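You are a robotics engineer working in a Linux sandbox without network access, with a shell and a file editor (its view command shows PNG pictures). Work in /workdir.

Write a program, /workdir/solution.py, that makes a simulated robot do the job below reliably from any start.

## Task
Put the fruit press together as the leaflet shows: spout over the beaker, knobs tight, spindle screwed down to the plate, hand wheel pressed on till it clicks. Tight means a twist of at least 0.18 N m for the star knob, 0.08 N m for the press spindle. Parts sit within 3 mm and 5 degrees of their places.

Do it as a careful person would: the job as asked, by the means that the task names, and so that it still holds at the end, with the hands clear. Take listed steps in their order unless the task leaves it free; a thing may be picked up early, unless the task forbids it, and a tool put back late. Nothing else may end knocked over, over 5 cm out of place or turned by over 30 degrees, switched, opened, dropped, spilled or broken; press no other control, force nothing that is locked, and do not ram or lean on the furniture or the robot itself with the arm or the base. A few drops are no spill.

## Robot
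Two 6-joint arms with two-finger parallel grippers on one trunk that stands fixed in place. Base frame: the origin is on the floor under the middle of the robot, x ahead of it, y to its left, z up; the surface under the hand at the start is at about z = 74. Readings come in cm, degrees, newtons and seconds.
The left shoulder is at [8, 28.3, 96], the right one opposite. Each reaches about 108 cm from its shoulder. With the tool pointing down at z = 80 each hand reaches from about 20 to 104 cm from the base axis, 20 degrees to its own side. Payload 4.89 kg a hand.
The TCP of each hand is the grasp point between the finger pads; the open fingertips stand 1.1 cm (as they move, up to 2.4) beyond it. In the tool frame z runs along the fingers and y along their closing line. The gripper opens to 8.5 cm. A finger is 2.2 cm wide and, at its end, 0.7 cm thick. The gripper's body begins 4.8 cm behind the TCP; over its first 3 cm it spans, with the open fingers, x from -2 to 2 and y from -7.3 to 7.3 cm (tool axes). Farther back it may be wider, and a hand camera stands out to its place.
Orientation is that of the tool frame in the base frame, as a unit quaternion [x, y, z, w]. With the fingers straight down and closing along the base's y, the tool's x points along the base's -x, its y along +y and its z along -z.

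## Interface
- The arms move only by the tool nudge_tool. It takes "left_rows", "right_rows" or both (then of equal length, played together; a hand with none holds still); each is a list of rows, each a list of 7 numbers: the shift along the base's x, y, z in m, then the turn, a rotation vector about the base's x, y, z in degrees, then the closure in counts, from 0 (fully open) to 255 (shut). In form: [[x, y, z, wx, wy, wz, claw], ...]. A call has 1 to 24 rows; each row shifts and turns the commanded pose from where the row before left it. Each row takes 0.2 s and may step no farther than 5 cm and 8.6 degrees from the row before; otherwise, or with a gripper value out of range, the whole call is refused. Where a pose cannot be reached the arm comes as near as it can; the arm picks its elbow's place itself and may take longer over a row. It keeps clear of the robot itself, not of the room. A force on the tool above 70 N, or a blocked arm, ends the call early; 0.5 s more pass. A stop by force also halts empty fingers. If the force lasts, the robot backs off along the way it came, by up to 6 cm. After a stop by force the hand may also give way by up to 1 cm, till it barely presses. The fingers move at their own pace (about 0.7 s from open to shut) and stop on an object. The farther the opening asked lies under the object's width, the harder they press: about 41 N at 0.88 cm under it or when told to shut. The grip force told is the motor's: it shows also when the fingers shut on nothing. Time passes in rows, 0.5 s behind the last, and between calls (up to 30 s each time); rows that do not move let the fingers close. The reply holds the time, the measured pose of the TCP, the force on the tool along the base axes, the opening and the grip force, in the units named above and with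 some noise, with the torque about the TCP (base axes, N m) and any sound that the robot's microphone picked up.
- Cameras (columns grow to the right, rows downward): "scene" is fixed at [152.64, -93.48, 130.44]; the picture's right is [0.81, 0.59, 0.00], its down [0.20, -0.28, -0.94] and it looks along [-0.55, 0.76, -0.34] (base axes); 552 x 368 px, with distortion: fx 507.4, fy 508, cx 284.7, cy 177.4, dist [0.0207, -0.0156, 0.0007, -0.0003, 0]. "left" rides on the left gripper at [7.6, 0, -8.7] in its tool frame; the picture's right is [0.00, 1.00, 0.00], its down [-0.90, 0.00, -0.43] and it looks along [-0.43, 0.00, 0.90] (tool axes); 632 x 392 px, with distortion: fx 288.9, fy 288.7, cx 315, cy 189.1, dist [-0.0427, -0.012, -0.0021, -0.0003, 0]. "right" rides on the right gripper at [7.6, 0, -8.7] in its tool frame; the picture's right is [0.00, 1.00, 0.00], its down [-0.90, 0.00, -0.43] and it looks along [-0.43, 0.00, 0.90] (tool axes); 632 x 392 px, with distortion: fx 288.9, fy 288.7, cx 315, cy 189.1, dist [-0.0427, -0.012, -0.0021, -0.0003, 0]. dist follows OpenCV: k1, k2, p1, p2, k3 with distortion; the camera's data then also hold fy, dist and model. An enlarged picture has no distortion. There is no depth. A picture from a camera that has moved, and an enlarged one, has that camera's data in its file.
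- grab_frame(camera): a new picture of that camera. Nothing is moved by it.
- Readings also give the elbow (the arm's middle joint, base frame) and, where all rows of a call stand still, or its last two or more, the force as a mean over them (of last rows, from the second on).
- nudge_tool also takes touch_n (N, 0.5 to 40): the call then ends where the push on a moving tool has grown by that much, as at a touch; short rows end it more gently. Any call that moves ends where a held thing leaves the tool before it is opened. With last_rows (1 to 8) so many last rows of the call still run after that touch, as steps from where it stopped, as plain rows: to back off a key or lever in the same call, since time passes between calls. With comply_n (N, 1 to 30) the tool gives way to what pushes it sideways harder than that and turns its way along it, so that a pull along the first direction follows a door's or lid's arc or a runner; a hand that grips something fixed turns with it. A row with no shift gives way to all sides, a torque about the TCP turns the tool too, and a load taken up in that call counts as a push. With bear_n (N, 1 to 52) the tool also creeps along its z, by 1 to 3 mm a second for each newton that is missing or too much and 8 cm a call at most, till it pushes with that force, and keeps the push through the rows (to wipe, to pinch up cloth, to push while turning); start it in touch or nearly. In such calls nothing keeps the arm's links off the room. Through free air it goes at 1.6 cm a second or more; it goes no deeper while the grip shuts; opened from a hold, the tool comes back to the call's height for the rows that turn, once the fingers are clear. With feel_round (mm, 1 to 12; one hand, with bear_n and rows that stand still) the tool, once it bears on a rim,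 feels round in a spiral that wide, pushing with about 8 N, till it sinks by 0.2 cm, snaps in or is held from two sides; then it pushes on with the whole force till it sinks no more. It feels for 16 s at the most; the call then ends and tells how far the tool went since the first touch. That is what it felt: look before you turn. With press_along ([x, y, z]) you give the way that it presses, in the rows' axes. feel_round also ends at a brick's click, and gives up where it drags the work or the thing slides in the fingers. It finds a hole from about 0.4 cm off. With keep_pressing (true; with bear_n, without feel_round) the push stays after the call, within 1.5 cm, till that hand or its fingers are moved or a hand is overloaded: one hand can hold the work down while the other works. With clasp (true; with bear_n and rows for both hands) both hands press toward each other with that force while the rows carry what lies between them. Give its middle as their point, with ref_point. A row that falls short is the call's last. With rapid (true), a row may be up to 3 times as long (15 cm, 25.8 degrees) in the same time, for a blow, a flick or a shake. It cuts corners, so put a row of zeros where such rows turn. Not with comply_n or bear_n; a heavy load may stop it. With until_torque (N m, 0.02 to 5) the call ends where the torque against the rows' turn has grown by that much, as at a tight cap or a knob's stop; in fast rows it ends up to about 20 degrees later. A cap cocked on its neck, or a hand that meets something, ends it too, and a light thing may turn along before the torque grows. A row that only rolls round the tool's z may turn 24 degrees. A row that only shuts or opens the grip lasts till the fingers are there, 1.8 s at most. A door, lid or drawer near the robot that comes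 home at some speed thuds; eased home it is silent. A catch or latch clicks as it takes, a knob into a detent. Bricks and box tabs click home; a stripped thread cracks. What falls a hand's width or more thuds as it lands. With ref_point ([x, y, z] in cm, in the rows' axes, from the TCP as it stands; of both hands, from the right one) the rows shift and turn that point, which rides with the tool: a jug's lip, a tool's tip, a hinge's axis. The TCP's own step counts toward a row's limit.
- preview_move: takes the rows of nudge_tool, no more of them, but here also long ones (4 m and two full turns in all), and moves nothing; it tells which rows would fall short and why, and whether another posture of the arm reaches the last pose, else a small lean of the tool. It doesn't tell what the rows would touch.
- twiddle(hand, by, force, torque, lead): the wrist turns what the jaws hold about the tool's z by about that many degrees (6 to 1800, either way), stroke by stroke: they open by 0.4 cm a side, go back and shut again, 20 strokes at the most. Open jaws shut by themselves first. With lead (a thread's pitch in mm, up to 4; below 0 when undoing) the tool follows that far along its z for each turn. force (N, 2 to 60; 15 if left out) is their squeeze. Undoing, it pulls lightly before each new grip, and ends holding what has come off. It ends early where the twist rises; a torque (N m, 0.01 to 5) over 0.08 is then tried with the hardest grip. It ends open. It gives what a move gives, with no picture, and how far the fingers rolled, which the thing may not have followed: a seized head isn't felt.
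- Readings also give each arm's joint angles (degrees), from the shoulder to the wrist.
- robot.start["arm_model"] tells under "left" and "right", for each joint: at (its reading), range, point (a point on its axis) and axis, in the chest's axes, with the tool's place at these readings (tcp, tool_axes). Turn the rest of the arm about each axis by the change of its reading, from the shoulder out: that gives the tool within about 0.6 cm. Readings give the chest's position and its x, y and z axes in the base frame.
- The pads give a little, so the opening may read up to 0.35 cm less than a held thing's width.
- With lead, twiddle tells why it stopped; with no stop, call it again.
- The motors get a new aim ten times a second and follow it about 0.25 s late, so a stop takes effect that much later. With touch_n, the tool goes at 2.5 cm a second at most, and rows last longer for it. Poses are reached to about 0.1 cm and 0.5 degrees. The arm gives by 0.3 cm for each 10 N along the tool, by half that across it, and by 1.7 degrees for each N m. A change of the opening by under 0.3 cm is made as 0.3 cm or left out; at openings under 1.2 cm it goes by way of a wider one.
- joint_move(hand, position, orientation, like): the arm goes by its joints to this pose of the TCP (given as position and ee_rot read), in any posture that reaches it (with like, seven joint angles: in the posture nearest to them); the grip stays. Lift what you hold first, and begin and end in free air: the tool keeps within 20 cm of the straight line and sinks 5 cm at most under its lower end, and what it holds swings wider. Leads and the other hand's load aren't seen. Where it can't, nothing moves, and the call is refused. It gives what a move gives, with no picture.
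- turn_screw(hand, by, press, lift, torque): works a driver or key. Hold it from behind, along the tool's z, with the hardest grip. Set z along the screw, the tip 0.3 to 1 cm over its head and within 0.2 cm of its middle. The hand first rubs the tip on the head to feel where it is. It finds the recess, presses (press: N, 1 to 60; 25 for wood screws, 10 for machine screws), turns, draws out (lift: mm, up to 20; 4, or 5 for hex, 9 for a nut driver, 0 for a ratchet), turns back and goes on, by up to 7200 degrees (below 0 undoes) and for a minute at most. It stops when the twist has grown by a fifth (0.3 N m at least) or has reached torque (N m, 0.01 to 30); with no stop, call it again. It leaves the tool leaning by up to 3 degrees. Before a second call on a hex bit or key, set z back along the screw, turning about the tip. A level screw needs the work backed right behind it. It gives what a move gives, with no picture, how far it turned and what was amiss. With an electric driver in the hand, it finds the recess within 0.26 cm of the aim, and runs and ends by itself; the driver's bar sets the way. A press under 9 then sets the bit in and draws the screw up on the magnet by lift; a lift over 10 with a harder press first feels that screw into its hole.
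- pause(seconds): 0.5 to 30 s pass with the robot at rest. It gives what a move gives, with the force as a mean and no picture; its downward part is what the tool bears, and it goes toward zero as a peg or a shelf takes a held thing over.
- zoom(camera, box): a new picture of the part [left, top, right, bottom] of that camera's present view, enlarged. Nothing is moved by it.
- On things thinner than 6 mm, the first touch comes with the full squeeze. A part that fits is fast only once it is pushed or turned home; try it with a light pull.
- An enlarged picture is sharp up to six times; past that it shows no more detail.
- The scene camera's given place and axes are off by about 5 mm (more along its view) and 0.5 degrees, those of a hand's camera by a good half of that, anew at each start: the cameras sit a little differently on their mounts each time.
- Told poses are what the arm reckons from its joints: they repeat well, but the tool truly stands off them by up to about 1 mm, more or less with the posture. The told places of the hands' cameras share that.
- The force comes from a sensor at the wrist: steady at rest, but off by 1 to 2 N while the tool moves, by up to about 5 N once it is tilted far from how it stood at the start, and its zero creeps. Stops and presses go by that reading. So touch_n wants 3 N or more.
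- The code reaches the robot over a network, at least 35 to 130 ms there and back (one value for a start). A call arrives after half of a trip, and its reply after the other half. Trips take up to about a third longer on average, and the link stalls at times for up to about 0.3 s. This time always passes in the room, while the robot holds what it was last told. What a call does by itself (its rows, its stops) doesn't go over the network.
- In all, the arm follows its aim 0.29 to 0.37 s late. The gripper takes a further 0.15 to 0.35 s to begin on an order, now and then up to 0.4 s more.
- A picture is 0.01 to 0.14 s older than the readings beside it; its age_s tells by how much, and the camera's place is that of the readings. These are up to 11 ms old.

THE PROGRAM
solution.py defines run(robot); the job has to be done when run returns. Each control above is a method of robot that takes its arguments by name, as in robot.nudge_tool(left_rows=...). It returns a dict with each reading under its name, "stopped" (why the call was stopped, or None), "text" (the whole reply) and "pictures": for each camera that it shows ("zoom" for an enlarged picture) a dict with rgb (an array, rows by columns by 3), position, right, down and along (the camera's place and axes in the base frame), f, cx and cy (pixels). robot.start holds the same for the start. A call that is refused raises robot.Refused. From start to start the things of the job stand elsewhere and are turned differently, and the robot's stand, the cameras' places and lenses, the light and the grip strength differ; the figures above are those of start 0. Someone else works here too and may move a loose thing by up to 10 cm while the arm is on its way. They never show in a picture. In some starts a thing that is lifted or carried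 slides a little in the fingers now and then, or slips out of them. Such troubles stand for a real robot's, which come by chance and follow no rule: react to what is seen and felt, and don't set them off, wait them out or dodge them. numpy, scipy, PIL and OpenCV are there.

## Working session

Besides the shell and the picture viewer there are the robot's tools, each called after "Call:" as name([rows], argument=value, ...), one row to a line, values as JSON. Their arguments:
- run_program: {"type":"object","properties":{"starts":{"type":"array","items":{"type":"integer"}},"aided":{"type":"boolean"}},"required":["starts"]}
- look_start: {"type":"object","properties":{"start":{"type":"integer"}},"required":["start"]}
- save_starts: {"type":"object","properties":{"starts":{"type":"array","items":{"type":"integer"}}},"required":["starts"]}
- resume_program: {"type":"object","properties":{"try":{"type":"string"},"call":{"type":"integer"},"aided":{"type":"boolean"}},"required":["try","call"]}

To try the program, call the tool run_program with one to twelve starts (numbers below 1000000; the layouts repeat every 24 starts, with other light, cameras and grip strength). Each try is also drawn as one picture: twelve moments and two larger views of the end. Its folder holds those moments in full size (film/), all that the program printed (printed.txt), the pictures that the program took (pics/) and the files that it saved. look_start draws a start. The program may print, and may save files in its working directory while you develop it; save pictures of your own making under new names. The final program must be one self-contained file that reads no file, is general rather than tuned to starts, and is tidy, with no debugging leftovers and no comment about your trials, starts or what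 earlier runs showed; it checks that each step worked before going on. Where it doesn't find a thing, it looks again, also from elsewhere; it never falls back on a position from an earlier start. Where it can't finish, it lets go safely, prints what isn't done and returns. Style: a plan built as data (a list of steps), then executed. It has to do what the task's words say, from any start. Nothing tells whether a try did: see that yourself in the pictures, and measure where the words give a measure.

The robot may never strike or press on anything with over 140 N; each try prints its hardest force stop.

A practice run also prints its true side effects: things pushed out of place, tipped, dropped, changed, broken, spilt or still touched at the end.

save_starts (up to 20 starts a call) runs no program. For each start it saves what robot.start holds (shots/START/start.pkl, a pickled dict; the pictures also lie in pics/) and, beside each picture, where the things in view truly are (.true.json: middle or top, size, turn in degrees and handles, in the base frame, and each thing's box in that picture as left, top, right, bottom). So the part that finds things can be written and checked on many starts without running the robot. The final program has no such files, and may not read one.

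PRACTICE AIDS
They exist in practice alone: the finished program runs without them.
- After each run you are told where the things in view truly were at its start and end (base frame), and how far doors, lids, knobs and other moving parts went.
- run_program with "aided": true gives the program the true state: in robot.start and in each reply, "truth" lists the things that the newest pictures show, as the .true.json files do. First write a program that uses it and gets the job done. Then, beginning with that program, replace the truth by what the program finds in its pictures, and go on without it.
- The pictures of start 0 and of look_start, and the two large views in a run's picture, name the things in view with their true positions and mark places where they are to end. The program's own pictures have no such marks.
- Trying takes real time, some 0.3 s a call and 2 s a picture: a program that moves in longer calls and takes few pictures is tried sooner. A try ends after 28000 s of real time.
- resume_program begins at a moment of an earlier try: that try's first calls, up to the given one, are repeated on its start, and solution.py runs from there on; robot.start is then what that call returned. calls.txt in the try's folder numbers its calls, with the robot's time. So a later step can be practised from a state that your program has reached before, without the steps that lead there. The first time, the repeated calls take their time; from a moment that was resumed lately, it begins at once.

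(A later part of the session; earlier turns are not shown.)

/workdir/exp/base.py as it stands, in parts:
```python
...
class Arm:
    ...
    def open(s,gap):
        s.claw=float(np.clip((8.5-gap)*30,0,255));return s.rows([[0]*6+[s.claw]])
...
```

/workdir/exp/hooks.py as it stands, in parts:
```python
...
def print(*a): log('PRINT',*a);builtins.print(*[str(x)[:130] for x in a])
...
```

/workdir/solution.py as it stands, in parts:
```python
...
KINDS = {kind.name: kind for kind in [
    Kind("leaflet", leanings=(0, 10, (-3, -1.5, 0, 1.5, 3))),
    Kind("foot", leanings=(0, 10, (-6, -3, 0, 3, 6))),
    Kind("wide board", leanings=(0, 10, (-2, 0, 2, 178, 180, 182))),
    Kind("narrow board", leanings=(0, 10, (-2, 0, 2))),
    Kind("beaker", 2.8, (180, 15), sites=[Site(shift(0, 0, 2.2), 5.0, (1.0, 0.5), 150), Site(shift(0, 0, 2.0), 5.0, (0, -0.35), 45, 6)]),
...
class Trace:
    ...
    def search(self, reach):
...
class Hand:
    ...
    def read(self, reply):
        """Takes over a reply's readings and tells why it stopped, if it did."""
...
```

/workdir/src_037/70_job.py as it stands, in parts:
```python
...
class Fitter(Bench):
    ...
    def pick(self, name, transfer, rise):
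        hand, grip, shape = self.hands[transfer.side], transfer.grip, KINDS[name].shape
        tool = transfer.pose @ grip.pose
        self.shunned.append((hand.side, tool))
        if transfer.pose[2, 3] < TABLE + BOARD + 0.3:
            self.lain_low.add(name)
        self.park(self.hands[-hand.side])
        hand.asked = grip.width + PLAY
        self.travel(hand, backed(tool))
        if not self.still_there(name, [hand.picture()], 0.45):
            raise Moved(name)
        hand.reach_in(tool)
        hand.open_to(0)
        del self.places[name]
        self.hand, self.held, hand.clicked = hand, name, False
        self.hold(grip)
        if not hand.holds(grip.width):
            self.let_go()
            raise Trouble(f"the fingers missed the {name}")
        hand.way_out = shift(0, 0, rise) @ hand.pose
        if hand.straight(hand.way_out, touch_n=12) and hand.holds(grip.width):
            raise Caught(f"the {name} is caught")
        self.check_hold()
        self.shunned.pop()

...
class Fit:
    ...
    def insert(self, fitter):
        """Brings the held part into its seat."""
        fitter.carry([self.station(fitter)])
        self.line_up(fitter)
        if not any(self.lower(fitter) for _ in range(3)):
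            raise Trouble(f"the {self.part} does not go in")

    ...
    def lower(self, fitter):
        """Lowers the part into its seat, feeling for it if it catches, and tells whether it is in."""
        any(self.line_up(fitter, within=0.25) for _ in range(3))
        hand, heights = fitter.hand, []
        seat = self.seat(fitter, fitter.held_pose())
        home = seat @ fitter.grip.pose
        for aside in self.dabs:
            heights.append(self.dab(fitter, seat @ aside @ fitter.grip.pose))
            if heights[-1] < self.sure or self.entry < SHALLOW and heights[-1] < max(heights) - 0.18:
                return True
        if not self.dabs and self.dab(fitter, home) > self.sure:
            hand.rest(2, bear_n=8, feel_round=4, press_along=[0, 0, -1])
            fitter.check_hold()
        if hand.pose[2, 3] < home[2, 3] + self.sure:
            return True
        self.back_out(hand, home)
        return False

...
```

```bash
cd /workdir && sed -i 's/max(heights) - 0.18/max(heights) - 0.16/' src/70_job.py && cat src/*.py > solution.py && python3 - <<'EOF'
import ast,re,collections
s=open('solution.py').read();t=ast.parse(s)
names=set()
for n in ast.walk(t):
    if isinstance(n,(ast.FunctionDef,ast.ClassDef)): names.add(n.name)
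    if isinstance(n,ast.Name) and isinstance(n.ctx,ast.Store): names.add(n.id)
    if isinstance(n,ast.Attribute) and isinstance(n.ctx,ast.Store): names.add(n.attr)
    if isinstance(n,ast.alias): names.add(n.asname or n.name)
loads=collections.Counter([n.id for n in ast.walk(t) if isinstance(n,ast.Name) and isinstance(n.ctx,ast.Load)]+[n.attr for n in ast.walk(t) if isinstance(n,ast.Attribute) and isinstance(n.ctx,ast.Load)])
print('unused',[n for n in names if not loads[n]])
for f in ast.walk(t):
    if isinstance(f,ast.FunctionDef):
        used={n.id for n in ast.walk(f) if isinstance(n,ast.Name) and isinstance(n.ctx,ast.Load)}
        st={n.id for n in ast.walk(f) if isinstance(n,ast.Name) and isinstance(n.ctx,ast.Store)}|{a.arg for a in f.args.args}
        u=st-used-{'_','self'}
        if u: print(f.name,u)
print(len(s.split('\n')),max(map(len,s.split('\n'))))
print([l for l in s.split('\n') if re.search(r'open\(|pickle|truth|trial|\bstart \d|\brun \d|debug',l)])
EOF
grep -n "#" solution.py | cut -c1-170; cat src/10_geometry.py | head -70; sed -n 1,122p src/20_parts.py
```

```text
unused ['_', 'run', '__str__']
pick {'shape'}
2048 139
[]
16:# ---------------------------------------------------------------- geometry
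202:# ---------------------------------------------------------------- the parts
380:# ---------------------------------------------------------------- fitting shapes to pictures
554:# ---------------------------------------------------------------- finding things
556:# Middle and half width of log(red / green), log(green / blue) and log(brightness), against the table's white.
586:# By what a thing is picked out: the turns to try, and groups of points with the colour that each has.
776:# ---------------------------------------------------------------- the arms' build
859:# ---------------------------------------------------------------- moving a hand
1037:# ---------------------------------------------------------------- choosing a grip
1175:            costs[np.abs(rolls) > 180 - 2 * step / 3] = np.inf  # A gap wider than a step: no stroke leads across the wrist's stop.
1188:# ---------------------------------------------------------------- turning a part on its thread
1274:# ---------------------------------------------------------------- keeping track of the table
1277:BOARDS = {"wide board": 35, "narrow board": 50}  # How far outward of each the arms have room low down.
1283:# Rounds of looks over the table, as the left camera's x, y, lean and roll; the right camera mirrors them.
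1531:# ---------------------------------------------------------------- handling parts
1748:# ---------------------------------------------------------------- the steps
1752:STUD_DABS = [shift(0.4, 0, 0), *ROUND_DABS]  # The first one misses on purpose: it tells the height of the stud's top.
1805:            self.leave(fitter, slack=2.5)  # Its thread has taken it.
# ---------------------------------------------------------------- geometry

X, Y, Z = np.eye(3)
inv = np.linalg.inv
norm = np.linalg.norm


def unit(v):
    return v / np.maximum(norm(v, axis=-1, keepdims=True), 1e-9)


def shift(x, y, z):
    pose = np.eye(4)
    pose[:3, 3] = x, y, z
    return pose


def turn(axis, degrees=1.0):
    """The pose that turns by the rotation vector axis * degrees."""
    pose = np.eye(4)
    pose[:3, :3] = cv2.Rodrigues(np.radians(degrees) * np.asarray(axis, float))[0]
    return pose


def place_of(pose):
    return pose[:3, 3]


def put_at(pose, point):
    return shift(*(point - place_of(pose))) @ pose


def apply(pose, points):
    return points @ pose[:3, :3].T + pose[:3, 3]


def rotation_of(pose):
    return Rotation.from_matrix(pose[:3, :3]).as_rotvec(degrees=True)


def yaw_of(pose):
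    return np.degrees(np.arctan2(pose[1, 0], pose[0, 0]))


def angle_between(a, b):
    return np.degrees(np.arctan2(norm(np.cross(a, b)), a @ b))


def tilt_of(pose):
    return angle_between(pose[:3, 2], Z)


def wrap(degrees, period=360.0):
    return (degrees + period / 2) % period - period / 2


def difference(start, end):
    """The shift and the rotation vector, in base axes, from one pose to another."""
    return place_of(end) - place_of(start), rotation_of(end @ inv(start))


def slab(start, step, low, high):
    """Where the rays start + t * step enter and leave the range low..high."""
    step = np.where(np.abs(step) < 1e-9, 1e-9, step)
    a, b = (low - start) / step, (high - start) / step
    return np.minimum(a, b), np.maximum(a, b)


class Tube:
    """An upright cylinder, hollow if it has a bore."""
# ---------------------------------------------------------------- the parts

@dataclass
class Shape:
    """Solids that take up room, walls that show as edges, and (shape, pose) members."""

    solids: list = ()
    walls: list = ()
    members: list = ()

    @property
    def extent(self):
        return max([solid.extent for solid in self.solids]
                   + [shape.extent + norm(place_of(pose)) for shape, pose in self.members])

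    @property
    def corners(self):
        return np.concatenate([wall.points + height * Z for wall in self.walls for height in (wall.low, wall.high)])

    def distance(self, points):
        return np.min([solid.distance(points) for solid in self.solids]
                      + [shape.distance(apply(inv(pose), points)) for shape, pose in self.members], axis=0)

    def blocks(self, points, eye):
        blocked = np.zeros(len(points), bool)
        for solid in self.solids:
            blocked |= solid.blocks(points, eye - points)
        for shape, pose in self.members:
            back = inv(pose)
            blocked |= shape.blocks(apply(back, points), apply(back, eye))
        return blocked

    def edges(self, eye):
        for wall in self.walls:
            for points, across in wall.edges(eye):
                yield points, across, np.full(len(points), wall)
        for shape, pose in self.members:
            for points, across, walls in shape.edges(apply(inv(pose), eye)):
                yield apply(pose, points), across @ pose[:3, :3].T, walls


def fingertip(gap):
    """How far the fingertips stand beyond the TCP at an opening."""
    return np.sqrt(5.75 ** 2 - (gap / 2 - 0.55) ** 2) - 3.3


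TABLE = 74.0
BOARD = 0.8
POST_X = 8.5
RING_Y = -10.0
POSTS = [(-POST_X, 0.0), (POST_X, 0.0)]
LUGS = list(itertools.product((-4.2, 4.2), repeat=2))
HOLDER = (0.0, -4.0)
LEAFLET_FACE = shift(0, -9.35, 0.75) @ turn(X, 60)
FOOT_CORNERS = [(10.5, -4), (10.5, 4), (4, 7), (-4, 7), (-10.5, 4), (-10.5, -4), (-3.5, -13.6), (3.5, -13.6)]

SHAPES = {
    "foot": Shape(
        [Box((-10.5, 10.5), (-4, 4), (0, 1.0)), Tube(7, 0, 1.0), Tube(7, 0, 1.0, at=(0, -6.5)),
         Tube(4.25, 0, 4.0), Tube(4.25, 0, 4.7, bore=3.8)]
        + [Tube(r, 0, top, at=at) for at in POSTS for r, top in ((1.15, 1.8), (0.78, 14.0), (0.38, 16.4))],
        [Wall(polygon(FOOT_CORNERS, 0.7, 1.0), 0.1, 1.05, "red", 0.15),
         Wall(circle(4.21), 1.8, 4.75, use="top"), Wall(circle(3.8, hole=True), 4.0, 4.6, use="top"),
         Wall(circle(2.76, (0, RING_Y), hole=True), 1.0, 1.22, use="top")]
        + [Wall(circle(1.22, at), 1.0, 1.9, "steel", use="top") for at in POSTS]
        + [Wall(circle(0.8, at), 2.2, 14.0, use="top sides") for at in POSTS]
        + [Wall(circle(0.39, at), 14.1, 16.3, use="sides") for at in POSTS]),
    "beaker": Shape(
        [Tube(2.5, 0, 3.4, bore=2.35), Tube(2.5, 0, 0.2)],
        [Wall(circle(2.5), 0, 3.4, fillet=0.1), Wall(circle(2.32, hole=True), 0.2, 3.4, use="top")]),
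    "pan": Shape(
        [Tube(3.5, 0, 0.6), Tube(6.5, 0.6, 1.0), Tube(6.5, 0.6, 2.7, bore=6.35), Box((-0.8, 0.8), (-9.7, -6.4), (0.9, 1.0))]
        + [Box((x - 0.02, x + 0.02), (-9.7, -6.4), (1.0, 1.75)) for x in (-0.85, 0.85)]
        + [Tube(0.45, 1.0, 2.0, at=at) for at in LUGS],
        [Wall(circle(6.59), 0.7, 2.7), Wall(circle(6.28, hole=True), 1.1, 2.7, use="top"), Wall(circle(3.6), 0, 0.6, use="bottom"),
         Wall(polygon([(-0.85, -9.8), (0.85, -9.8)], 0.15), 1.0, 1.05, use="top")]
        + [Wall(polygon([(x, -9.8), (x, -6.7)], 0.2), 1.03, 1.8, use="top bottom") for x in (-0.85, 0.85)]),
    "basket": Shape(
        [Tube(5.15, 0, 6.95, bore=4.75), Tube(5.15, 0, 4.7)],
        [Wall(circle(5.24), 0, 6.95, use="top bottom"), Wall(circle(4.72, hole=True), 4.8, 6.95, use="top"),
         Wall(circle(5.38), 0.85, 1.85, use="top bottom"), Wall(circle(5.38), 5.2, 6.2, use="top bottom")]),
    "plate": Shape(
        [Tube(4.55, 0, 1.0), Tube(1.9, 0, 1.2), Tube(1.3, 0, 3.2)],
        [Wall(circle(4.55), 0, 1.0, "wood", 0.1), Wall(circle(1.9), 1.0, 1.2, "steel", use="top bottom"),
         Wall(circle(1.29), 1.2, 3.2, fillet=0.1, use="top sides")]),
    "beam": Shape(
        [Box((-10, 10), (-1.5, 1.5), (0, 1.35))],
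        [Wall(rectangle((-10.05, 10.05), (-1.53, 1.53), step=0.35), 0, 1.35, "red", use="top bottom"),
         Wall(circle(0.71, hole=True), 0, 1.35, use="top")]
        + [Wall(circle(0.44, at, hole=True), 0, 1.35, use="top") for at in POSTS]),
    "knob": Shape(
        [Tube(0.85, 0, 0.8), Tube(1.55, 0.85, 2.05)],
        [Wall(circle(1.75, lobes=6, depth=0.27), 0.82, 2.08, "dark", 0.2), Wall(circle(0.85), 0, 0.8, "dark", use="bottom sides")]),
    "spindle": Shape(
        [Tube(0.65, 0, 5.7), Tube(1.45, 5.7, 6.9), Tube(0.5, 6.9, 8.1)],
        [Wall(circle(0.69), 0, 5.7, fillet=0.1, use="bottom sides"), Wall(circle(1.48), 5.72, 6.95, "brass"),
         Wall(circle(0.5), 6.9, 8.12, fillet=0.1, use="top sides")]),
    "wheel": Shape(
        [Tube(1.27, 0, 2.75), Tube(3.82, 0.4, 1.05, bore=3.18)],
        [Wall(circle(3.94), 0.27, 1.18, "dark", 0.45, "top bottom"), Wall(circle(3.03, hole=True), 0.27, 1.18, "dark", 0.45, "top bottom"),
         Wall(circle(1.28), 1.0, 2.76, fillet=0.1, use="top sides")]),
    "wide board": Shape(
        [Box((-11, 11), (-15.5, 15.5), (0, BOARD)), Tube(1.6, 0, 3.2, bore=0.8, at=HOLDER)]
        + [Box((x - 0.4, x + 0.4), (10.8, 14.8), (0, 1.6)) for x in (-4.5, 4.5)],
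        [Wall(rectangle((-11, 11), (-15.5, 15.5), step=1.0), 0, BOARD, "blue", use="top bottom"),
         Wall(circle(1.6, HOLDER), BOARD, 3.2, "wood", 0.1), Wall(circle(0.82, HOLDER, hole=True), BOARD, 3.2, use="top")]),
    "narrow board": Shape(
        [Box((-7.5, 7.5), (-15.5, 15.5), (0, BOARD))],
        [Wall(rectangle((-7.5, 7.5), (-15.5, 15.5), step=1.0), 0, BOARD, "blue", use="top bottom")]),
    "leaflet": Shape(
        [Box((-21, 21), (-9, 10), (0, 0.5)), Box((-13.5, 13.5), (1, 9), (0, 18))],
        members=[(Shape([Box((-21, 21), (0, 29.7), (-0.4, 0))], [Wall(rectangle((-21, 21), (0, 29.7), step=1.0), -0.3, 0, use="top")]),
                  LEAFLET_FACE)]),
}


@dataclass
class Site:
    """A place to grip: the jaws close along its y, their tips one of the depths beyond it, leaning by up to steepest."""

    pose: np.ndarray
    width: float
```

```bash
cd /workdir && python3 - <<'EOF'
p='src/70_job.py';s=open(p).read()
a="hand, grip, shape = self.hands[transfer.side], transfer.grip, KINDS[name].shape"
assert a in s
open(p,'w').write(s.replace(a,"hand, grip = self.hands[transfer.side], transfer.grip"))
EOF
cat src/*.py > solution.py && (cd tmp && python3 -c "import sys;sys.path.insert(0,'..');import solution;print(len(solution.PLAN))") && grep -c HOOKS solution.py; md5sum solution.py
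```

```text
16
0
5f11bab2fe512c3c36ecf17a37d4a5c4  solution.py
```

Call:
run_program(starts=[48,49,50,51,52,53,54,55])

```text
start 48: the program ran to its end; ended at 1054 s after 649 calls; force stops 0; side effects: none; picture: runs/039_start48/film.png
truly, at the start (base frame, cm): fruit press foot middle [75.3, 1.4, 82.2], turned -86.0 degrees; juice beaker middle [92.7, 38.8, 76.1], turned -41.0 degrees; juice pan middle [70.3, -28.2, 76.1], turned -6.0 degrees; press basket middle [90.6, -24.9, 78.3], turned -40.0 degrees; pressing plate middle [73.5, 20.5, 76.4], turned 90.0 degrees; cross beam middle [65.2, 26.0, 76.3], turned 90.0 degrees; star knob middle [87.9, 27.8, 75.8], turned 26.0 degrees; star knob middle [99.5, 29.9, 75.0], turned -134.0 degrees; press spindle middle [82.0, 26.0, 78.9], turned 90.0 degrees; hand wheel middle [76.5, 36.1, 76.2], turned -58.0 degrees; fruit press leaflet middle [50.5, 2.9, 87.3], turned 90.0 degrees; press basket board middle [78.0, -20.5, 74.4], turned 90.0 degrees; kitchen scale tare button middle [64.4, 69.5, 91.9], slid to -0.0 (shut 0.0, open 0.2); tub of oat flakes middle [44.0, 73.0, 96.0], turned -90.0 degrees
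truly, at the end (base frame, cm): fruit press foot middle [75.3, 1.4, 82.2], turned -86.0 degrees; juice beaker middle [68.7, 0.9, 76.9], turned 54.0 degrees; juice pan middle [77.0, 1.5, 79.6], turned -86.0 degrees; press basket middle [78.6, 1.5, 82.9], turned 9.0 degrees; pressing plate middle [78.6, 1.5, 85.6], turned 97.0 degrees; cross beam middle [78.6, 1.5, 88.7], turned 94.0 degrees; star knob middle [79.1, -6.9, 90.4], turned -4.0 degrees; star knob middle [78.0, 10.1, 90.4], turned -158.0 degrees; press spindle middle [78.6, 1.5, 91.3], turned 91.0 degrees; hand wheel middle [78.6, 1.5, 95.7], turned -64.0 degrees; press beam board middle [78.0, 26.0, 75.6], turned 90.0 degrees; press basket board middle [78.0, -20.5, 74.4], turned 90.0 degrees; kitchen scale tare button middle [64.4, 69.5, 91.9], slid to -0.0 (shut 0.0, open 0.2)
truly, parts that move: kitchen scale tare button slides from 0 (shut) to 2 (open) mm: -0 at the start, -0 to -0 on the way, -0 at the end
fit the beaker: the left hand did not arrive (stopped in row 3 (left hand): the held thing left the tool; the commanded pose is now the measured one)
The fruit press is put together.

start 49: the program ran to its end; ended at 957 s after 616 calls; force stops 0; side effects: none; picture: runs/039_start49/film.png
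truly, at the start (base frame, cm): fruit press foot middle [78.0, -4.0, 82.2], turned 90.0 degrees; juice beaker middle [91.5, 23.5, 76.5], turned -77.0 degrees; juice pan middle [67.9, -28.8, 76.1], turned 2.0 degrees; press basket middle [91.6, -24.4, 78.3], turned 86.0 degrees; pressing plate middle [72.5, 13.0, 76.4], turned -88.0 degrees; cross beam middle [64.4, 21.2, 76.3], turned 91.0 degrees; star knob middle [85.3, 14.9, 75.8], turned -129.0 degrees; star knob middle [94.4, 29.7, 75.0], turned 168.0 degrees; press spindle middle [84.4, 22.3, 76.0], turned -72.0 degrees; hand wheel middle [72.6, 27.2, 76.2], turned 91.0 degrees; fruit press leaflet middle [48.7, -10.4, 87.3], turned 91.0 degrees; press basket board middle [78.0, -25.5, 74.4], turned 90.0 degrees; kitchen scale tare button middle [64.4, 64.5, 91.9], slid to -0.0 (shut 0.0, open 0.2); press beam board middle [77.2, 21.5, 75.6], turned 91.0 degrees; tub of oat flakes middle [44.0, 68.0, 96.0], turned -90.0 degrees; kitchen scale middle [73.0, 70.0, 90.9], turned -90.0 degrees
truly, at the end (base frame, cm): fruit press foot middle [77.9, -4.0, 82.2], turned 90.0 degrees; juice beaker middle [84.6, -4.1, 76.9], turned -72.0 degrees; juice pan middle [76.2, -4.0, 79.6], turned 89.0 degrees; press basket middle [74.7, -4.0, 82.9], turned 136.0 degrees; pressing plate middle [74.8, -3.9, 85.6], turned -74.0 degrees; cross beam middle [74.6, -3.9, 88.7], turned 90.0 degrees; star knob middle [74.7, 4.5, 90.4], turned -120.0 degrees; star knob middle [74.6, -12.5, 90.4], turned 129.0 degrees; press spindle middle [74.6, -3.9, 91.3], turned 140.0 degrees; hand wheel middle [74.6, -3.9, 95.7], turned 90.0 degrees; press beam board middle [77.2, 21.5, 75.6], turned 91.0 degrees; press basket board middle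 [77.9, -25.5, 74.4], turned 90.0 degrees; kitchen scale tare button middle [64.4, 64.5, 91.9], slid to -0.0 (shut 0.0, open 0.2)
truly, parts that move: kitchen scale tare button slides from 0 (shut) to 2 (open) mm: -0 at the start, -0 to -0 on the way, -0 at the end
The fruit press is put together.

start 50: the program ran to its end; ended at 943 s after 600 calls; force stops 0; side effects: none; picture: runs/039_start50/film.png
truly, at the start (base frame, cm): fruit press foot middle [73.0, 1.0, 82.2], turned 90.0 degrees; juice beaker middle [89.0, 37.3, 76.4], turned -66.0 degrees; juice pan middle [66.1, -20.3, 76.1], turned 84.0 degrees; press basket middle [82.8, -26.1, 78.3], turned 56.0 degrees; pressing plate middle [68.5, 20.5, 76.4], turned 90.0 degrees; cross beam middle [60.2, 26.0, 76.3], turned 90.0 degrees; star knob middle [77.5, 18.8, 75.8], turned 90.0 degrees; star knob middle [87.1, 26.2, 75.8], turned 7.0 degrees; press spindle middle [81.8, 24.4, 76.0], turned 89.0 degrees; hand wheel middle [68.5, 31.8, 76.2], turned 90.0 degrees; fruit press leaflet middle [43.5, -4.5, 87.3], turned 91.0 degrees; press beam board middle [73.0, 26.0, 75.6], turned 90.0 degrees; kitchen scale tare button middle [59.4, 69.5, 91.9], slid to -0.0 (shut 0.0, open 0.2); press basket board middle [72.4, -20.9, 74.4], turned 84.0 degrees; kitchen scale middle [68.0, 75.0, 90.9], turned -90.0 degrees
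truly, at the end (base frame, cm): fruit press foot middle [73.0, 1.0, 82.2], turned 90.0 degrees; juice beaker middle [79.6, 1.0, 76.9], turned -103.0 degrees; juice pan middle [71.2, 1.0, 79.6], turned 89.0 degrees; press basket middle [69.7, 1.0, 82.9], turned 102.0 degrees; pressing plate middle [69.7, 1.1, 85.6], turned 97.0 degrees; cross beam middle [69.7, 1.1, 88.7], turned 90.0 degrees; star knob middle [69.7, 9.5, 90.4], turned 49.0 degrees; star knob middle [69.7, -7.5, 90.4], turned -32.0 degrees; press spindle middle [69.7, 1.1, 91.3], turned 71.0 degrees; hand wheel middle [69.7, 1.1, 95.7], turned 85.0 degrees; press beam board middle [73.0, 26.0, 75.6], turned 90.0 degrees; press basket board middle [72.4, -20.9, 74.4], turned 84.0 degrees; kitchen scale tare button middle [59.4, 69.5, 91.9], slid to -0.0 (shut 0.0, open 0.2)
truly, parts that move: kitchen scale tare button slides from 0 (shut) to 2 (open) mm: -0 at the start, -0 to -0 on the way, -0 at the end
The fruit press is put together.

start 51: the program ran to its end; ended at 1036 s after 634 calls; force stops 0; side effects: none; picture: runs/039_start51/film.png
truly, at the start (base frame, cm): fruit press foot middle [83.0, -4.0, 82.2], turned 90.0 degrees; juice beaker middle [106.9, 23.9, 75.7], turned 35.0 degrees; juice pan middle [74.7, -30.9, 76.1], turned -73.0 degrees; press basket middle [95.4, -31.7, 78.3], turned 102.0 degrees; pressing plate middle [78.5, 15.5, 76.4], turned 90.0 degrees; cross beam middle [70.2, 21.0, 76.3], turned 90.0 degrees; star knob middle [87.3, 11.6, 75.8], turned 130.0 degrees; star knob middle [87.5, 28.2, 75.8], turned 90.0 degrees; press spindle middle [87.3, 18.1, 76.0], turned -154.0 degrees; hand wheel middle [78.5, 26.8, 76.2], turned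 90.0 degrees; press beam board middle [83.0, 21.0, 75.6], turned 90.0 degrees; press basket board middle [83.0, -25.5, 74.4], turned 90.0 degrees; fruit press leaflet middle [53.4, -2.9, 87.3], turned 88.0 degrees; kitchen scale tare button middle [69.4, 64.5, 91.9], slid to -0.0 (shut 0.0, open 0.2)
truly, at the end (base frame, cm): fruit press foot middle [83.0, -4.0, 82.2], turned 90.0 degrees; juice beaker middle [89.6, -3.9, 76.9], turned -25.0 degrees; juice pan middle [81.3, -4.1, 79.6], turned 89.0 degrees; press basket middle [79.7, -4.1, 82.9], turned 160.0 degrees; pressing plate middle [79.8, -4.2, 85.6], turned 101.0 degrees; cross beam middle [79.7, -3.9, 88.7], turned 90.0 degrees; star knob middle [79.7, -12.5, 90.4], turned 151.0 degrees; star knob middle [79.7, 4.5, 90.4], turned 64.0 degrees; press spindle middle [79.7, -3.9, 91.3], turned 116.0 degrees; hand wheel middle [79.7, -3.9, 95.7], turned 52.0 degrees; press beam board middle [83.0, 21.0, 75.6], turned 90.0 degrees; press basket board middle [83.0, -25.5, 74.4], turned 90.0 degrees; kitchen scale tare button middle [69.4, 64.5, 91.9], slid to -0.0 (shut 0.0, open 0.2)
truly, parts that move: kitchen scale tare button slides from 0 (shut) to 2 (open) mm: -0 at the start, -0 to -0 on the way, -0 at the end
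The fruit press is put together.

start 52: the program ran to its end; ended at 980 s after 625 calls; force stops 0; side effects: none; picture: runs/039_start52/film.png
truly, at the start (base frame, cm): fruit press foot middle [73.0, 1.0, 82.2], turned 90.0 degrees; juice beaker middle [85.9, 35.7, 76.5], turned -95.0 degrees; juice pan middle [67.1, -19.9, 76.1], turned 84.0 degrees; press basket middle [82.7, -27.1, 78.3], turned -176.0 degrees; pressing plate middle [68.5, 20.5, 76.4], turned 90.0 degrees; cross beam middle [60.2, 26.0, 76.3], turned 90.0 degrees; star knob middle [79.8, 14.0, 75.4], turned -12.0 degrees; star knob middle [91.3, 29.3, 75.7], turned -91.0 degrees; press spindle middle [79.2, 23.6, 76.0], turned 159.0 degrees; hand wheel middle [68.5, 31.8, 76.2], turned 90.0 degrees; press basket board middle [73.4, -20.6, 74.4], turned 84.0 degrees; kitchen scale tare button middle [59.4, 69.5, 91.9], slid to -0.0 (shut 0.0, open 0.2); fruit press leaflet middle [43.8, 2.8, 87.3], turned 94.0 degrees; press beam board middle [73.0, 26.0, 75.6], turned 90.0 degrees; tub of oat flakes middle [39.0, 73.0, 96.0], turned -90.0 degrees
truly, at the end (base frame, cm): fruit press foot middle [72.9, 1.0, 82.2], turned 90.0 degrees; juice beaker middle [79.5, 1.0, 76.9], turned -103.0 degrees; juice pan middle [71.2, 0.9, 79.6], turned 89.0 degrees; press basket middle [69.6, 1.1, 82.9], turned -129.0 degrees; pressing plate middle [69.7, 1.2, 85.6], turned 100.0 degrees; cross beam middle [69.6, 1.1, 88.7], turned 90.0 degrees; star knob middle [69.6, -7.5, 90.4], turned 43.0 degrees; star knob middle [69.6, 9.5, 90.4], turned -145.0 degrees; press spindle middle [69.6, 1.1, 91.3], turned 164.0 degrees; hand wheel middle [69.6, 1.1, 95.7], turned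 86.0 degrees; press beam board middle [73.0, 26.0, 75.6], turned 90.0 degrees; press basket board middle [73.3, -20.6, 74.4], turned 84.0 degrees; kitchen scale tare button middle [59.4, 69.5, 91.9], slid to -0.0 (shut 0.0, open 0.2)
truly, parts that move: kitchen scale tare button slides from 0 (shut) to 2 (open) mm: -0 at the start, -0 to -0 on the way, -0 at the end
The fruit press is put together.

start 53: the program ran to its end; ended at 977 s after 611 calls; force stops 0; side effects: none; picture: runs/039_start53/film.png
truly, at the start (base frame, cm): fruit press foot middle [73.8, 5.0, 82.2], turned 87.0 degrees; juice beaker middle [84.5, 39.8, 76.5], turned 126.0 degrees; juice pan middle [68.8, -18.1, 76.1], turned -178.0 degrees; press basket middle [84.5, -19.6, 78.3], turned 31.0 degrees; pressing plate middle [67.4, 24.3, 76.4], turned -87.0 degrees; cross beam middle [59.9, 30.9, 76.3], turned 91.0 degrees; star knob middle [79.0, 21.2, 75.8], turned -25.0 degrees; star knob middle [94.5, 31.9, 75.0], turned -19.0 degrees; press spindle middle [76.7, 31.3, 78.9], turned 91.0 degrees; hand wheel middle [73.9, 41.8, 76.2], turned 120.0 degrees; press basket board middle [73.0, -15.5, 74.4], turned 90.0 degrees; press beam board middle [72.7, 31.2, 75.6], turned 91.0 degrees; kitchen scale tare button middle [59.4, 74.5, 91.9], slid to -0.0 (shut 0.0, open 0.2); fruit press leaflet middle [43.4, 14.9, 87.3], turned 95.0 degrees; kitchen scale middle [68.0, 80.0, 90.9], turned -90.0 degrees
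truly, at the end (base frame, cm): fruit press foot middle [73.7, 5.1, 82.2], turned 87.0 degrees; juice beaker middle [80.4, 4.8, 76.9], turned 118.0 degrees; juice pan middle [72.0, 5.1, 79.6], turned 87.0 degrees; press basket middle [70.4, 5.2, 82.9], turned 75.0 degrees; pressing plate middle [70.4, 5.2, 85.6], turned -81.0 degrees; cross beam middle [70.4, 5.2, 88.7], turned -93.0 degrees; star knob middle [70.9, 13.7, 90.4], turned -44.0 degrees; star knob middle [70.0, -3.3, 90.4], turned -40.0 degrees; press spindle middle [70.4, 5.2, 91.3], turned 89.0 degrees; hand wheel middle [70.4, 5.2, 95.7], turned 107.0 degrees; press beam board middle [72.7, 31.2, 75.6], turned 91.0 degrees; press basket board middle [73.0, -15.5, 74.4], turned 90.0 degrees; kitchen scale tare button middle [59.4, 74.5, 91.9], slid to -0.0 (shut 0.0, open 0.2)
truly, parts that move: kitchen scale tare button slides from 0 (shut) to 2 (open) mm: -0 at the start, -0 to -0 on the way, -0 at the end
The fruit press is put together.

start 54: the program ran to its end; ended at 1123 s after 666 calls; force stops 0; side effects: none; picture: runs/039_start54/film.png
truly, at the start (base frame, cm): fruit press foot middle [83.6, -4.3, 82.2], turned 87.0 degrees; juice beaker middle [97.3, 33.4, 76.2], turned 175.0 degrees; juice pan middle [76.6, -25.5, 76.1], turned 90.0 degrees; press basket middle [93.4, -29.4, 78.3], turned -92.0 degrees; pressing plate middle [78.5, 15.5, 76.4], turned 90.0 degrees; cross beam middle [70.2, 21.0, 76.3], turned 90.0 degrees; star knob middle [88.5, 12.4, 75.8], turned -53.0 degrees; star knob middle [87.5, 28.2, 75.8], turned 90.0 degrees; press spindle middle [87.0, 21.0, 78.9], turned 90.0 degrees; hand wheel middle [79.6, 30.8, 76.2], turned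 83.0 degrees; fruit press leaflet middle [53.4, 4.6, 87.3], turned 85.0 degrees; press basket board middle [83.0, -25.5, 74.4], turned 90.0 degrees
truly, at the end (base frame, cm): fruit press foot middle [83.5, -4.3, 82.2], turned 87.0 degrees; juice beaker middle [90.2, -4.7, 76.9], turned 132.0 degrees; juice pan middle [81.8, -4.3, 79.6], turned 86.0 degrees; press basket middle [80.3, -4.1, 82.9], turned -41.0 degrees; pressing plate middle [80.4, -4.1, 85.6], turned 61.0 degrees; cross beam middle [80.3, -4.1, 88.7], turned 87.0 degrees; star knob middle [79.8, -12.6, 90.4], turned -63.0 degrees; star knob middle [80.7, 4.3, 90.4], turned 29.0 degrees; press spindle middle [80.3, -4.1, 91.3], turned 82.0 degrees; hand wheel middle [80.3, -4.1, 95.7], turned 17.0 degrees; press beam board middle [83.0, 21.0, 75.6], turned 90.0 degrees; press basket board middle [82.9, -25.5, 74.4], turned 90.0 degrees; kitchen scale tare button middle [69.4, 64.5, 91.9], slid to -0.0 (shut 0.0, open 0.2)
truly, parts that move: kitchen scale tare button slides from 0 (shut) to 2 (open) mm: -0 at the start, -0 to -0 on the way, -0 at the end
fit the plate: the plate is not where it was seen
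The fruit press is put together.

start 55: the program ran to its end; ended at 1001 s after 609 calls; force stops 0; side effects: none; picture: runs/039_start55/film.png
truly, at the start (base frame, cm): fruit press foot middle [73.0, 1.0, 82.2], turned 90.0 degrees; juice beaker middle [90.9, 27.9, 75.7], turned -84.0 degrees; juice pan middle [64.4, -25.9, 76.1], turned -173.0 degrees; press basket middle [86.3, -18.1, 78.3], turned -159.0 degrees; pressing plate middle [67.4, 19.2, 76.4], turned 93.0 degrees; cross beam middle [58.8, 24.3, 76.3], turned 93.0 degrees; star knob middle [81.6, 18.5, 75.8], turned -58.0 degrees; star knob middle [79.5, 32.6, 75.8], turned 3.0 degrees; press spindle middle [75.5, 19.2, 76.0], turned 70.0 degrees; hand wheel middle [69.9, 31.1, 76.2], turned -167.0 degrees; fruit press leaflet middle [44.0, 1.0, 87.3], turned 90.0 degrees; press beam board middle [71.6, 24.9, 75.6], turned 93.0 degrees; press basket board middle [73.0, -20.5, 74.4], turned 90.0 degrees
truly, at the end (base frame, cm): fruit press foot middle [73.0, 1.0, 82.2], turned 90.0 degrees; juice beaker middle [79.6, 0.9, 76.9], turned -84.0 degrees; juice pan middle [71.3, 0.9, 79.6], turned 90.0 degrees; press basket middle [69.7, 1.0, 82.9], turned -118.0 degrees; pressing plate middle [69.8, 0.9, 85.6], turned 101.0 degrees; cross beam middle [69.7, 1.0, 88.7], turned 90.0 degrees; star knob middle [69.7, 9.5, 90.4], turned -77.0 degrees; star knob middle [69.7, -7.5, 90.4], turned -28.0 degrees; press spindle middle [69.7, 1.0, 91.3], turned 74.0 degrees; hand wheel middle [69.7, 1.0, 95.7], turned -171.0 degrees; press beam board middle [71.6, 24.8, 75.6], turned 93.0 degrees; press basket board middle [73.0, -20.5, 74.4], turned 90.0 degrees; kitchen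 scale tare button middle [59.4, 69.5, 91.9], slid to -0.0 (shut 0.0, open 0.2)
truly, parts that move: kitchen scale tare button slides from 0 (shut) to 2 (open) mm: -0 at the start, -0 to -0 on the way, -0 at the end
The fruit press is put together.
```

Call:
run_program(starts=[56,57,59,60,65,66,67,68])

```text
start 56: the program ran to its end; ended at 1016 s after 622 calls; force stops 0; side effects: none; picture: runs/040_start56/film.png
truly, at the start (base frame, cm): fruit press foot middle [78.4, 0.2, 82.2], turned 95.0 degrees; juice beaker middle [102.2, 26.6, 75.7], turned -165.0 degrees; juice pan middle [71.6, -20.5, 76.1], turned 90.0 degrees; press basket middle [92.5, -25.9, 78.3], turned 143.0 degrees; pressing plate middle [72.2, 21.5, 76.4], turned 87.0 degrees; cross beam middle [64.2, 27.4, 76.3], turned 87.0 degrees; star knob middle [87.1, 17.6, 75.8], turned -63.0 degrees; star knob middle [84.0, 31.5, 75.8], turned -44.0 degrees; press spindle middle [81.2, 20.3, 76.0], turned -19.0 degrees; hand wheel middle [73.1, 36.0, 76.2], turned 160.0 degrees; fruit press leaflet middle [49.1, -9.5, 87.3], turned 91.0 degrees; press basket board middle [78.0, -20.5, 74.4], turned 90.0 degrees; press beam board middle [77.0, 26.7, 75.6], turned 87.0 degrees; kitchen scale tare button middle [64.4, 69.5, 91.9], slid to -0.0 (shut 0.0, open 0.2)
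truly, at the end (base frame, cm): fruit press foot middle [78.2, -0.1, 82.2], turned 94.0 degrees; juice beaker middle [84.8, 0.3, 76.9], turned -157.0 degrees; juice pan middle [76.5, 0.0, 79.6], turned 97.0 degrees; press basket middle [74.9, -0.3, 82.9], turned -169.0 degrees; pressing plate middle [74.9, -0.3, 85.6], turned 94.0 degrees; cross beam middle [75.0, -0.3, 88.7], turned -86.0 degrees; star knob middle [75.5, -8.8, 90.4], turned -80.0 degrees; star knob middle [74.4, 8.2, 90.4], turned -94.0 degrees; press spindle middle [75.0, -0.3, 91.3], turned -162.0 degrees; hand wheel middle [75.0, -0.3, 95.7], turned 147.0 degrees; press beam board middle [77.0, 26.7, 75.6], turned 87.0 degrees; press basket board middle [78.0, -20.5, 74.4], turned 90.0 degrees; kitchen scale tare button middle [64.4, 69.5, 91.9], slid to -0.0 (shut 0.0, open 0.2)
truly, parts that move: kitchen scale tare button slides from 0 (shut) to 2 (open) mm: -0 at the start, -0 to -0 on the way, -0 at the end
The fruit press is put together.

start 57: the program ran to its end; ended at 1025 s after 619 calls; force stops 0; side effects: none; picture: runs/040_start57/film.png
truly, at the start (base frame, cm): fruit press foot middle [59.2, -0.9, 82.2], turned -82.0 degrees; juice beaker middle [33.6, -26.4, 75.7], turned 2.0 degrees; juice pan middle [68.5, 22.9, 76.1], turned 113.0 degrees; press basket middle [50.6, 24.4, 78.3], turned -94.0 degrees; pressing plate middle [66.5, -20.5, 76.4], turned -90.0 degrees; cross beam middle [74.8, -26.0, 76.3], turned -90.0 degrees; star knob middle [57.3, -16.6, 75.8], turned 32.0 degrees; star knob middle [57.5, -33.2, 75.8], turned -90.0 degrees; press spindle middle [58.0, -26.0, 78.9], turned -90.0 degrees; hand wheel middle [66.5,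 -31.8, 76.2], turned -90.0 degrees; press basket board middle [62.4, 20.6, 74.4], turned -91.0 degrees; press beam board middle [62.0, -26.0, 75.6], turned -90.0 degrees; kitchen scale tare button middle [75.6, -69.5, 91.9], slid to -0.0 (shut 0.0, open 0.2); kitchen scale middle [67.0, -75.0, 90.9], turned 90.0 degrees; fruit press leaflet middle [91.8, -1.4, 87.3], turned -93.0 degrees
truly, at the end (base frame, cm): fruit press foot middle [59.1, -0.9, 82.2], turned -82.0 degrees; juice beaker middle [52.6, -1.7, 76.9], turned -26.0 degrees; juice pan middle [60.8, -0.6, 79.6], turned -82.0 degrees; press basket middle [62.5, -0.3, 82.9], turned -8.0 degrees; pressing plate middle [62.4, -0.2, 85.6], turned -96.0 degrees; cross beam middle [62.4, -0.5, 88.7], turned -82.0 degrees; star knob middle [61.2, 8.0, 90.4], turned -13.0 degrees; star knob middle [63.6, -8.8, 90.4], turned -72.0 degrees; press spindle middle [62.4, -0.5, 91.3], turned -92.0 degrees; hand wheel middle [62.4, -0.5, 95.7], turned -87.0 degrees; press beam board middle [62.0, -26.0, 75.6], turned -90.0 degrees; press basket board middle [62.4, 20.6, 74.4], turned -91.0 degrees
truly, parts that move: kitchen scale tare button slides from 0 (shut) to 2 (open) mm: -0 at the start, -0 to -0 on the way, -0 at the end
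The fruit press is put together.

start 59: the program ran to its end; ended at 1126 s after 701 calls; force stops 0; side effects: none; picture: runs/040_start59/film.png
truly, at the start (base frame, cm): fruit press foot middle [64.9, 3.4, 82.2], turned 171.0 degrees; juice beaker middle [44.6, -20.2, 75.7], turned 98.0 degrees; juice pan middle [73.4, 25.5, 76.1], turned -90.0 degrees; press basket middle [54.0, 31.1, 78.3], turned 77.0 degrees; pressing plate middle [71.5, -15.5, 76.4], turned -90.0 degrees; cross beam middle [79.8, -21.0, 76.3], turned -90.0 degrees; star knob middle [56.5, -13.9, 75.8], turned -39.0 degrees; star knob middle [54.1, -30.8, 75.8], turned -123.0 degrees; press spindle middle [62.5, -24.2, 76.0], turned 142.0 degrees; hand wheel middle [68.9, -32.6, 76.1], turned 165.0 degrees; press basket board middle [67.0, 25.5, 74.4], turned -90.0 degrees; press beam board middle [67.0, -21.0, 75.6], turned -90.0 degrees; fruit press leaflet middle [96.3, 5.1, 87.3], turned -94.0 degrees
truly, at the end (base frame, cm): fruit press foot middle [64.9, 3.4, 82.2], turned 171.0 degrees; juice beaker middle [66.1, 9.9, 76.9], turned 87.0 degrees; juice pan middle [64.8, 1.7, 79.6], turned 170.0 degrees; press basket middle [64.4, 0.0, 82.9], turned 13.0 degrees; pressing plate middle [64.4, 0.0, 85.6], turned -100.0 degrees; cross beam middle [64.3, 0.1, 88.7], turned 171.0 degrees; star knob middle [56.0, 1.4, 90.4], turned -80.0 degrees; star knob middle [72.8, -1.2, 90.4], turned -145.0 degrees; press spindle middle [64.3, 0.1, 91.3], turned -174.0 degrees; hand wheel middle [64.3, 0.1, 95.7], turned -172.0 degrees; press basket board middle [67.0, 25.5, 74.4], turned -90.0 degrees; press beam board middle [67.0, -21.0, 75.6], turned -90.0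 degrees
truly, parts that move: kitchen scale tare button slides from 0 (shut) to 2 (open) mm: -0 at the start, -0 to -0 on the way, -0 at the end
fit the basket: the basket left the fingers
fit the wheel: the right hand did not arrive (stopped in row 11 (right hand): the held thing left the tool; the commanded pose is now the measured one)
The fruit press is put together.

start 60: the program ran to its end; ended at 1118 s after 662 calls; force stops 0; side effects: none; picture: runs/040_start60/film.png
truly, at the start (base frame, cm): fruit press foot middle [78.0, 1.0, 82.2], turned 90.0 degrees; juice beaker middle [83.6, 34.9, 76.5], turned -141.0 degrees; juice pan middle [71.6, -20.5, 76.1], turned 90.0 degrees; press basket middle [90.9, -18.6, 78.3], turned -62.0 degrees; pressing plate middle [73.5, 20.5, 76.4], turned 90.0 degrees; cross beam middle [65.2, 26.0, 76.3], turned 90.0 degrees; star knob middle [84.5, 15.2, 75.8], turned -101.0 degrees; star knob middle [107.1, 28.2, 75.0], turned 164.0 degrees; press spindle middle [84.9, 20.8, 76.0], turned -39.0 degrees; hand wheel middle [73.5, 31.8, 76.2], turned 90.0 degrees; fruit press leaflet middle [49.3, -6.3, 87.3], turned 89.0 degrees; press basket board middle [78.0, -20.5, 74.4], turned 90.0 degrees; press beam board middle [78.0, 26.0, 75.6], turned 90.0 degrees
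truly, at the end (base frame, cm): fruit press foot middle [77.8, 1.1, 82.2], turned 90.0 degrees; juice beaker middle [84.5, 1.1, 76.9], turned -144.0 degrees; juice pan middle [76.2, 1.0, 79.6], turned 90.0 degrees; press basket middle [74.5, 1.0, 82.9], turned -18.0 degrees; pressing plate middle [74.5, 1.0, 85.6], turned 97.0 degrees; cross beam middle [74.6, 1.0, 88.7], turned -90.0 degrees; star knob middle [74.5, 9.6, 90.4], turned -115.0 degrees; star knob middle [74.6, -7.4, 90.4], turned 145.0 degrees; press spindle middle [74.6, 1.0, 91.3], turned 113.0 degrees; hand wheel middle [74.6, 1.0, 95.7], turned 89.0 degrees; press beam board middle [78.0, 26.0, 75.6], turned 90.0 degrees; press basket board middle [78.0, -20.5, 74.4], turned 90.0 degrees; kitchen scale tare button middle [64.4, 69.5, 91.9], slid to -0.0 (shut 0.0, open 0.2)
truly, parts that move: kitchen scale tare button slides from 0 (shut) to 2 (open) mm: -0 at the start, -0 to -0 on the way, -0 at the end
fit the beam: the beam left the fingers
The fruit press is put together.

start 65: the program ran to its end; ended at 1152 s after 727 calls; force stops 0; side effects: none; picture: runs/040_start65/film.png
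truly, at the start (base frame, cm): fruit press foot middle [83.5, 7.0, 82.2], turned 178.0 degrees; juice beaker middle [104.8, 32.9, 75.7], turned -84.0 degrees; juice pan middle [75.7, -15.0, 76.1], turned 87.0 degrees; press basket middle [91.3, -24.3, 78.2], turned -3.0 degrees; pressing plate middle [78.5, 25.5, 76.4], turned 90.0 degrees; cross beam middle [70.2, 31.0, 76.3], turned 90.0 degrees; star knob middle [90.1, 26.6, 75.8], turned 149.0 degrees; star knob middle [92.6, 38.5, 75.8], turned 93.0 degrees; press spindle middle [94.0, 33.1, 76.0], turned -47.0 degrees; hand wheel middle [78.5, 36.8, 76.2], turned 90.0 degrees; fruit press leaflet middle [55.3, 19.0, 87.3], turned 88.0 degrees
truly, at the end (base frame, cm): fruit press foot middle [83.6, 6.9, 82.2], turned 178.0 degrees; juice beaker middle [83.9, 13.6, 76.9], turned -133.0 degrees; juice pan middle [83.5, 5.2, 79.6], turned 179.0 degrees; press basket middle [83.6, 3.6, 82.9], turned 72.0 degrees; pressing plate middle [83.6, 3.7, 85.6], turned 90.0 degrees; cross beam middle [83.4, 3.5, 88.7], turned -2.0 degrees; star knob middle [75.0, 3.8, 90.4], turned 126.0 degrees; star knob middle [92.0, 3.4, 90.4], turned -1.0 degrees; press spindle middle [83.4, 3.5, 91.3], turned 110.0 degrees; hand wheel middle [83.4, 3.5, 95.7], turned 20.0 degrees; press beam board middle [83.0, 31.0, 75.6], turned 90.0 degrees; press basket board middle [82.1, -15.3, 74.4], turned 87.0 degrees; fruit press leaflet middle [55.3, 19.0, 87.3], turned 88.0 degrees; kitchen scale tare button middle [69.4, 74.5, 91.9], slid to -0.0 (shut 0.0, open 0.2)
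truly, parts that move: kitchen scale tare button slides from 0 (shut) to 2 (open) mm: -0 at the start, -0 to -0 on the way, -0 at the end
The fruit press is put together.

start 66: the program ran to its end; ended at 1055 s after 624 calls; force stops 0; side effects: none; picture: runs/040_start66/film.png
truly, at the start (base frame, cm): fruit press foot middle [82.9, -3.4, 82.2], turned 88.0 degrees; juice beaker middle [105.7, 21.4, 75.7], turned 108.0 degrees; juice pan middle [76.1, -31.4, 76.1], turned 138.0 degrees; press basket middle [95.7, -29.7, 78.3], turned 161.0 degrees; pressing plate middle [77.6, 15.6, 76.4], turned 95.0 degrees; cross beam middle [68.9, 20.4, 76.3], turned 95.0 degrees; star knob middle [89.8, 16.3, 75.8], turned 107.0 degrees; star knob middle [101.1, 31.3, 75.0], turned 53.0 degrees; press spindle middle [85.6, 21.8, 78.9], turned 95.0 degrees; hand wheel middle [76.7, 26.9, 76.2], turned 95.0 degrees; fruit press leaflet middle [54.1, -7.2, 87.3], turned 90.0 degrees; press beam board middle [81.7, 21.5, 75.6], turned 95.0 degrees; press basket board middle [83.0, -25.5, 74.4], turned 90.0 degrees
truly, at the end (base frame, cm): fruit press foot middle [82.7, -3.4, 82.2], turned 88.0 degrees; juice beaker middle [89.3, -3.6, 76.9], turned 48.0 degrees; juice pan middle [81.0, -3.4, 79.6], turned 88.0 degrees; press basket middle [79.4, -3.3, 82.9], turned -151.0 degrees; pressing plate middle [79.5, -3.4, 85.6], turned 103.0 degrees; cross beam middle [79.4, -3.4, 88.7], turned 88.0 degrees; star knob middle [79.7, 5.2, 90.4], turned 88.0 degrees; star knob middle [79.1, -11.8, 90.4], turned 21.0 degrees; press spindle middle [79.4, -3.4, 91.3], turned 97.0 degrees; hand wheel middle [79.4, -3.4, 95.7], turned 13.0 degrees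; press beam board middle [81.7, 21.5, 75.6], turned 95.0 degrees; kitchen scale tare button middle [69.4, 64.5, 91.9], slid to -0.0 (shut 0.0, open 0.2); press basket board middle [83.0, -25.5, 74.4], turned 90.0 degrees
truly, parts that move: kitchen scale tare button slides from 0 (shut) to 2 (open) mm: -0 at the start, -0 to -0 on the way, -0 at the end
The fruit press is put together.

start 67: the program ran to its end; ended at 1121 s after 677 calls; force stops 0; side effects: none; picture: runs/040_start67/film.png
truly, at the start (base frame, cm): fruit press foot middle [67.0, 4.0, 82.2], turned -90.0 degrees; juice beaker middle [50.9, -28.2, 76.2], turned 150.0 degrees; juice pan middle [72.9, 27.7, 76.1], turned 154.0 degrees; press basket middle [53.6, 25.0, 78.3], turned -44.0 degrees; pressing plate middle [72.2, -16.4, 76.4], turned -90.0 degrees; cross beam middle [81.2, -28.5, 76.1], turned -88.0 degrees; star knob middle [61.3, -14.8, 75.8], turned -179.0 degrees; star knob middle [63.5, -31.2, 75.8], turned 146.0 degrees; press spindle middle [60.3, -21.9, 76.0], turned 45.0 degrees; hand wheel middle [72.2, -27.7, 76.2], turned -90.0 degrees; press basket board middle [67.0, 25.5, 74.4], turned -90.0 degrees; press beam board middle [67.7, -21.8, 75.6], turned -90.0 degrees
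truly, at the end (base frame, cm): fruit press foot middle [67.1, 4.0, 82.2], turned -90.0 degrees; juice beaker middle [60.4, 4.0, 76.9], turned 152.0 degrees; juice pan middle [68.9, 4.0, 79.6], turned -90.0 degrees; press basket middle [70.5, 4.1, 82.9], turned 85.0 degrees; pressing plate middle [70.5, 4.2, 85.6], turned -102.0 degrees; cross beam middle [70.5, 3.9, 88.7], turned 90.0 degrees; star knob middle [70.4, -4.5, 90.4], turned 139.0 degrees; star knob middle [70.4, 12.5, 90.4], turned 130.0 degrees; press spindle middle [70.5, 3.9, 91.3], turned -168.0 degrees; hand wheel middle [70.5, 3.9, 95.7], turned -109.0 degrees; press beam board middle [67.7, -21.9, 75.6], turned -90.0 degrees; press basket board middle [67.0, 25.5, 74.4], turned -90.0 degrees
truly, parts that move: kitchen scale tare button slides from 0 (shut) to 2 (open) mm: -0 at the start, -0 to -0 on the way, -0 at the end
fit the wheel: the right hand did not arrive (stopped in row 10 (right hand): the held thing left the tool; the commanded pose is now the measured one)
The fruit press is put together.

start 68: the program ran to its end; ended at 1200 s after 727 calls; force stops 0; side effects: none; picture: runs/040_start68/film.png
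truly, at the start (base frame, cm): fruit press foot middle [83.0, 1.0, 82.2], turned 90.0 degrees; juice beaker middle [107.0, 28.9, 75.7], turned 21.0 degrees; juice pan middle [74.9, -20.6, 76.1], turned -170.0 degrees; press basket middle [91.7, -30.3, 78.1], turned 56.0 degrees; pressing plate middle [82.8, 19.4, 76.4], turned -14.0 degrees; cross beam middle [70.2, 26.0, 76.3], turned 90.0 degrees; star knob middle [92.8, 20.3, 75.8], turned 92.0 degrees; star knob middle [98.3, 39.8, 75.7], turned -8.0 degrees; press spindle middle [94.0, 25.2, 76.0], turned -72.0 degrees; hand wheel middle [78.5, 31.8, 76.2], turned 90.0 degrees; kitchen scale tare button middle [69.4, 69.5, 91.9], slid to -0.0 (shut 0.0, open 0.2); fruit press leaflet middle [54.0, 2.5, 87.3], turned 93.0 degrees; press beam board middle [83.0, 26.0, 75.6], turned 90.0 degrees; kitchen scale middle [78.0, 75.0, 90.9], turned -90.0 degrees; tub of oat flakes middle [49.0, 73.0, 96.0], turned -90.0 degrees
truly, at the end (base frame, cm): fruit press foot middle [83.0, 1.0, 82.2], turned 90.0 degrees; juice beaker middle [89.6, 1.0, 76.9], turned -41.0 degrees; juice pan middle [81.3, 0.9, 79.6], turned 90.0 degrees; press basket middle [79.7, 0.9, 82.9], turned 109.0 degrees; pressing plate middle [79.8, 0.8, 85.6], turned -8.0 degrees; cross beam middle [79.6, 0.9, 88.7], turned 90.0 degrees; star knob middle [79.6, -7.5, 90.4], turned 62.0 degrees; star knob middle [79.7, 9.5, 90.4], turned -167.0 degrees; press spindle middle [79.6, 0.9, 91.3], turned 91.0 degrees; hand wheel middle [79.6, 0.9, 95.7], turned 85.0 degrees; press beam board middle [83.0, 26.0, 75.6], turned 90.0 degrees; press basket board middle [83.0, -20.5, 74.4], turned 90.0 degrees; kitchen scale tare button middle [69.4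, 69.5, 91.9], slid to -0.0 (shut 0.0, open 0.2)
truly, parts that move: kitchen scale tare button slides from 0 (shut) to 2 (open) mm: -0 at the start, -0 to -0 on the way, -0 at the end
fit the beam: the left hand did not arrive (stopped in row 5 (left hand): the held thing left the tool; the commanded pose is now the measured one)
The fruit press is put together.
```

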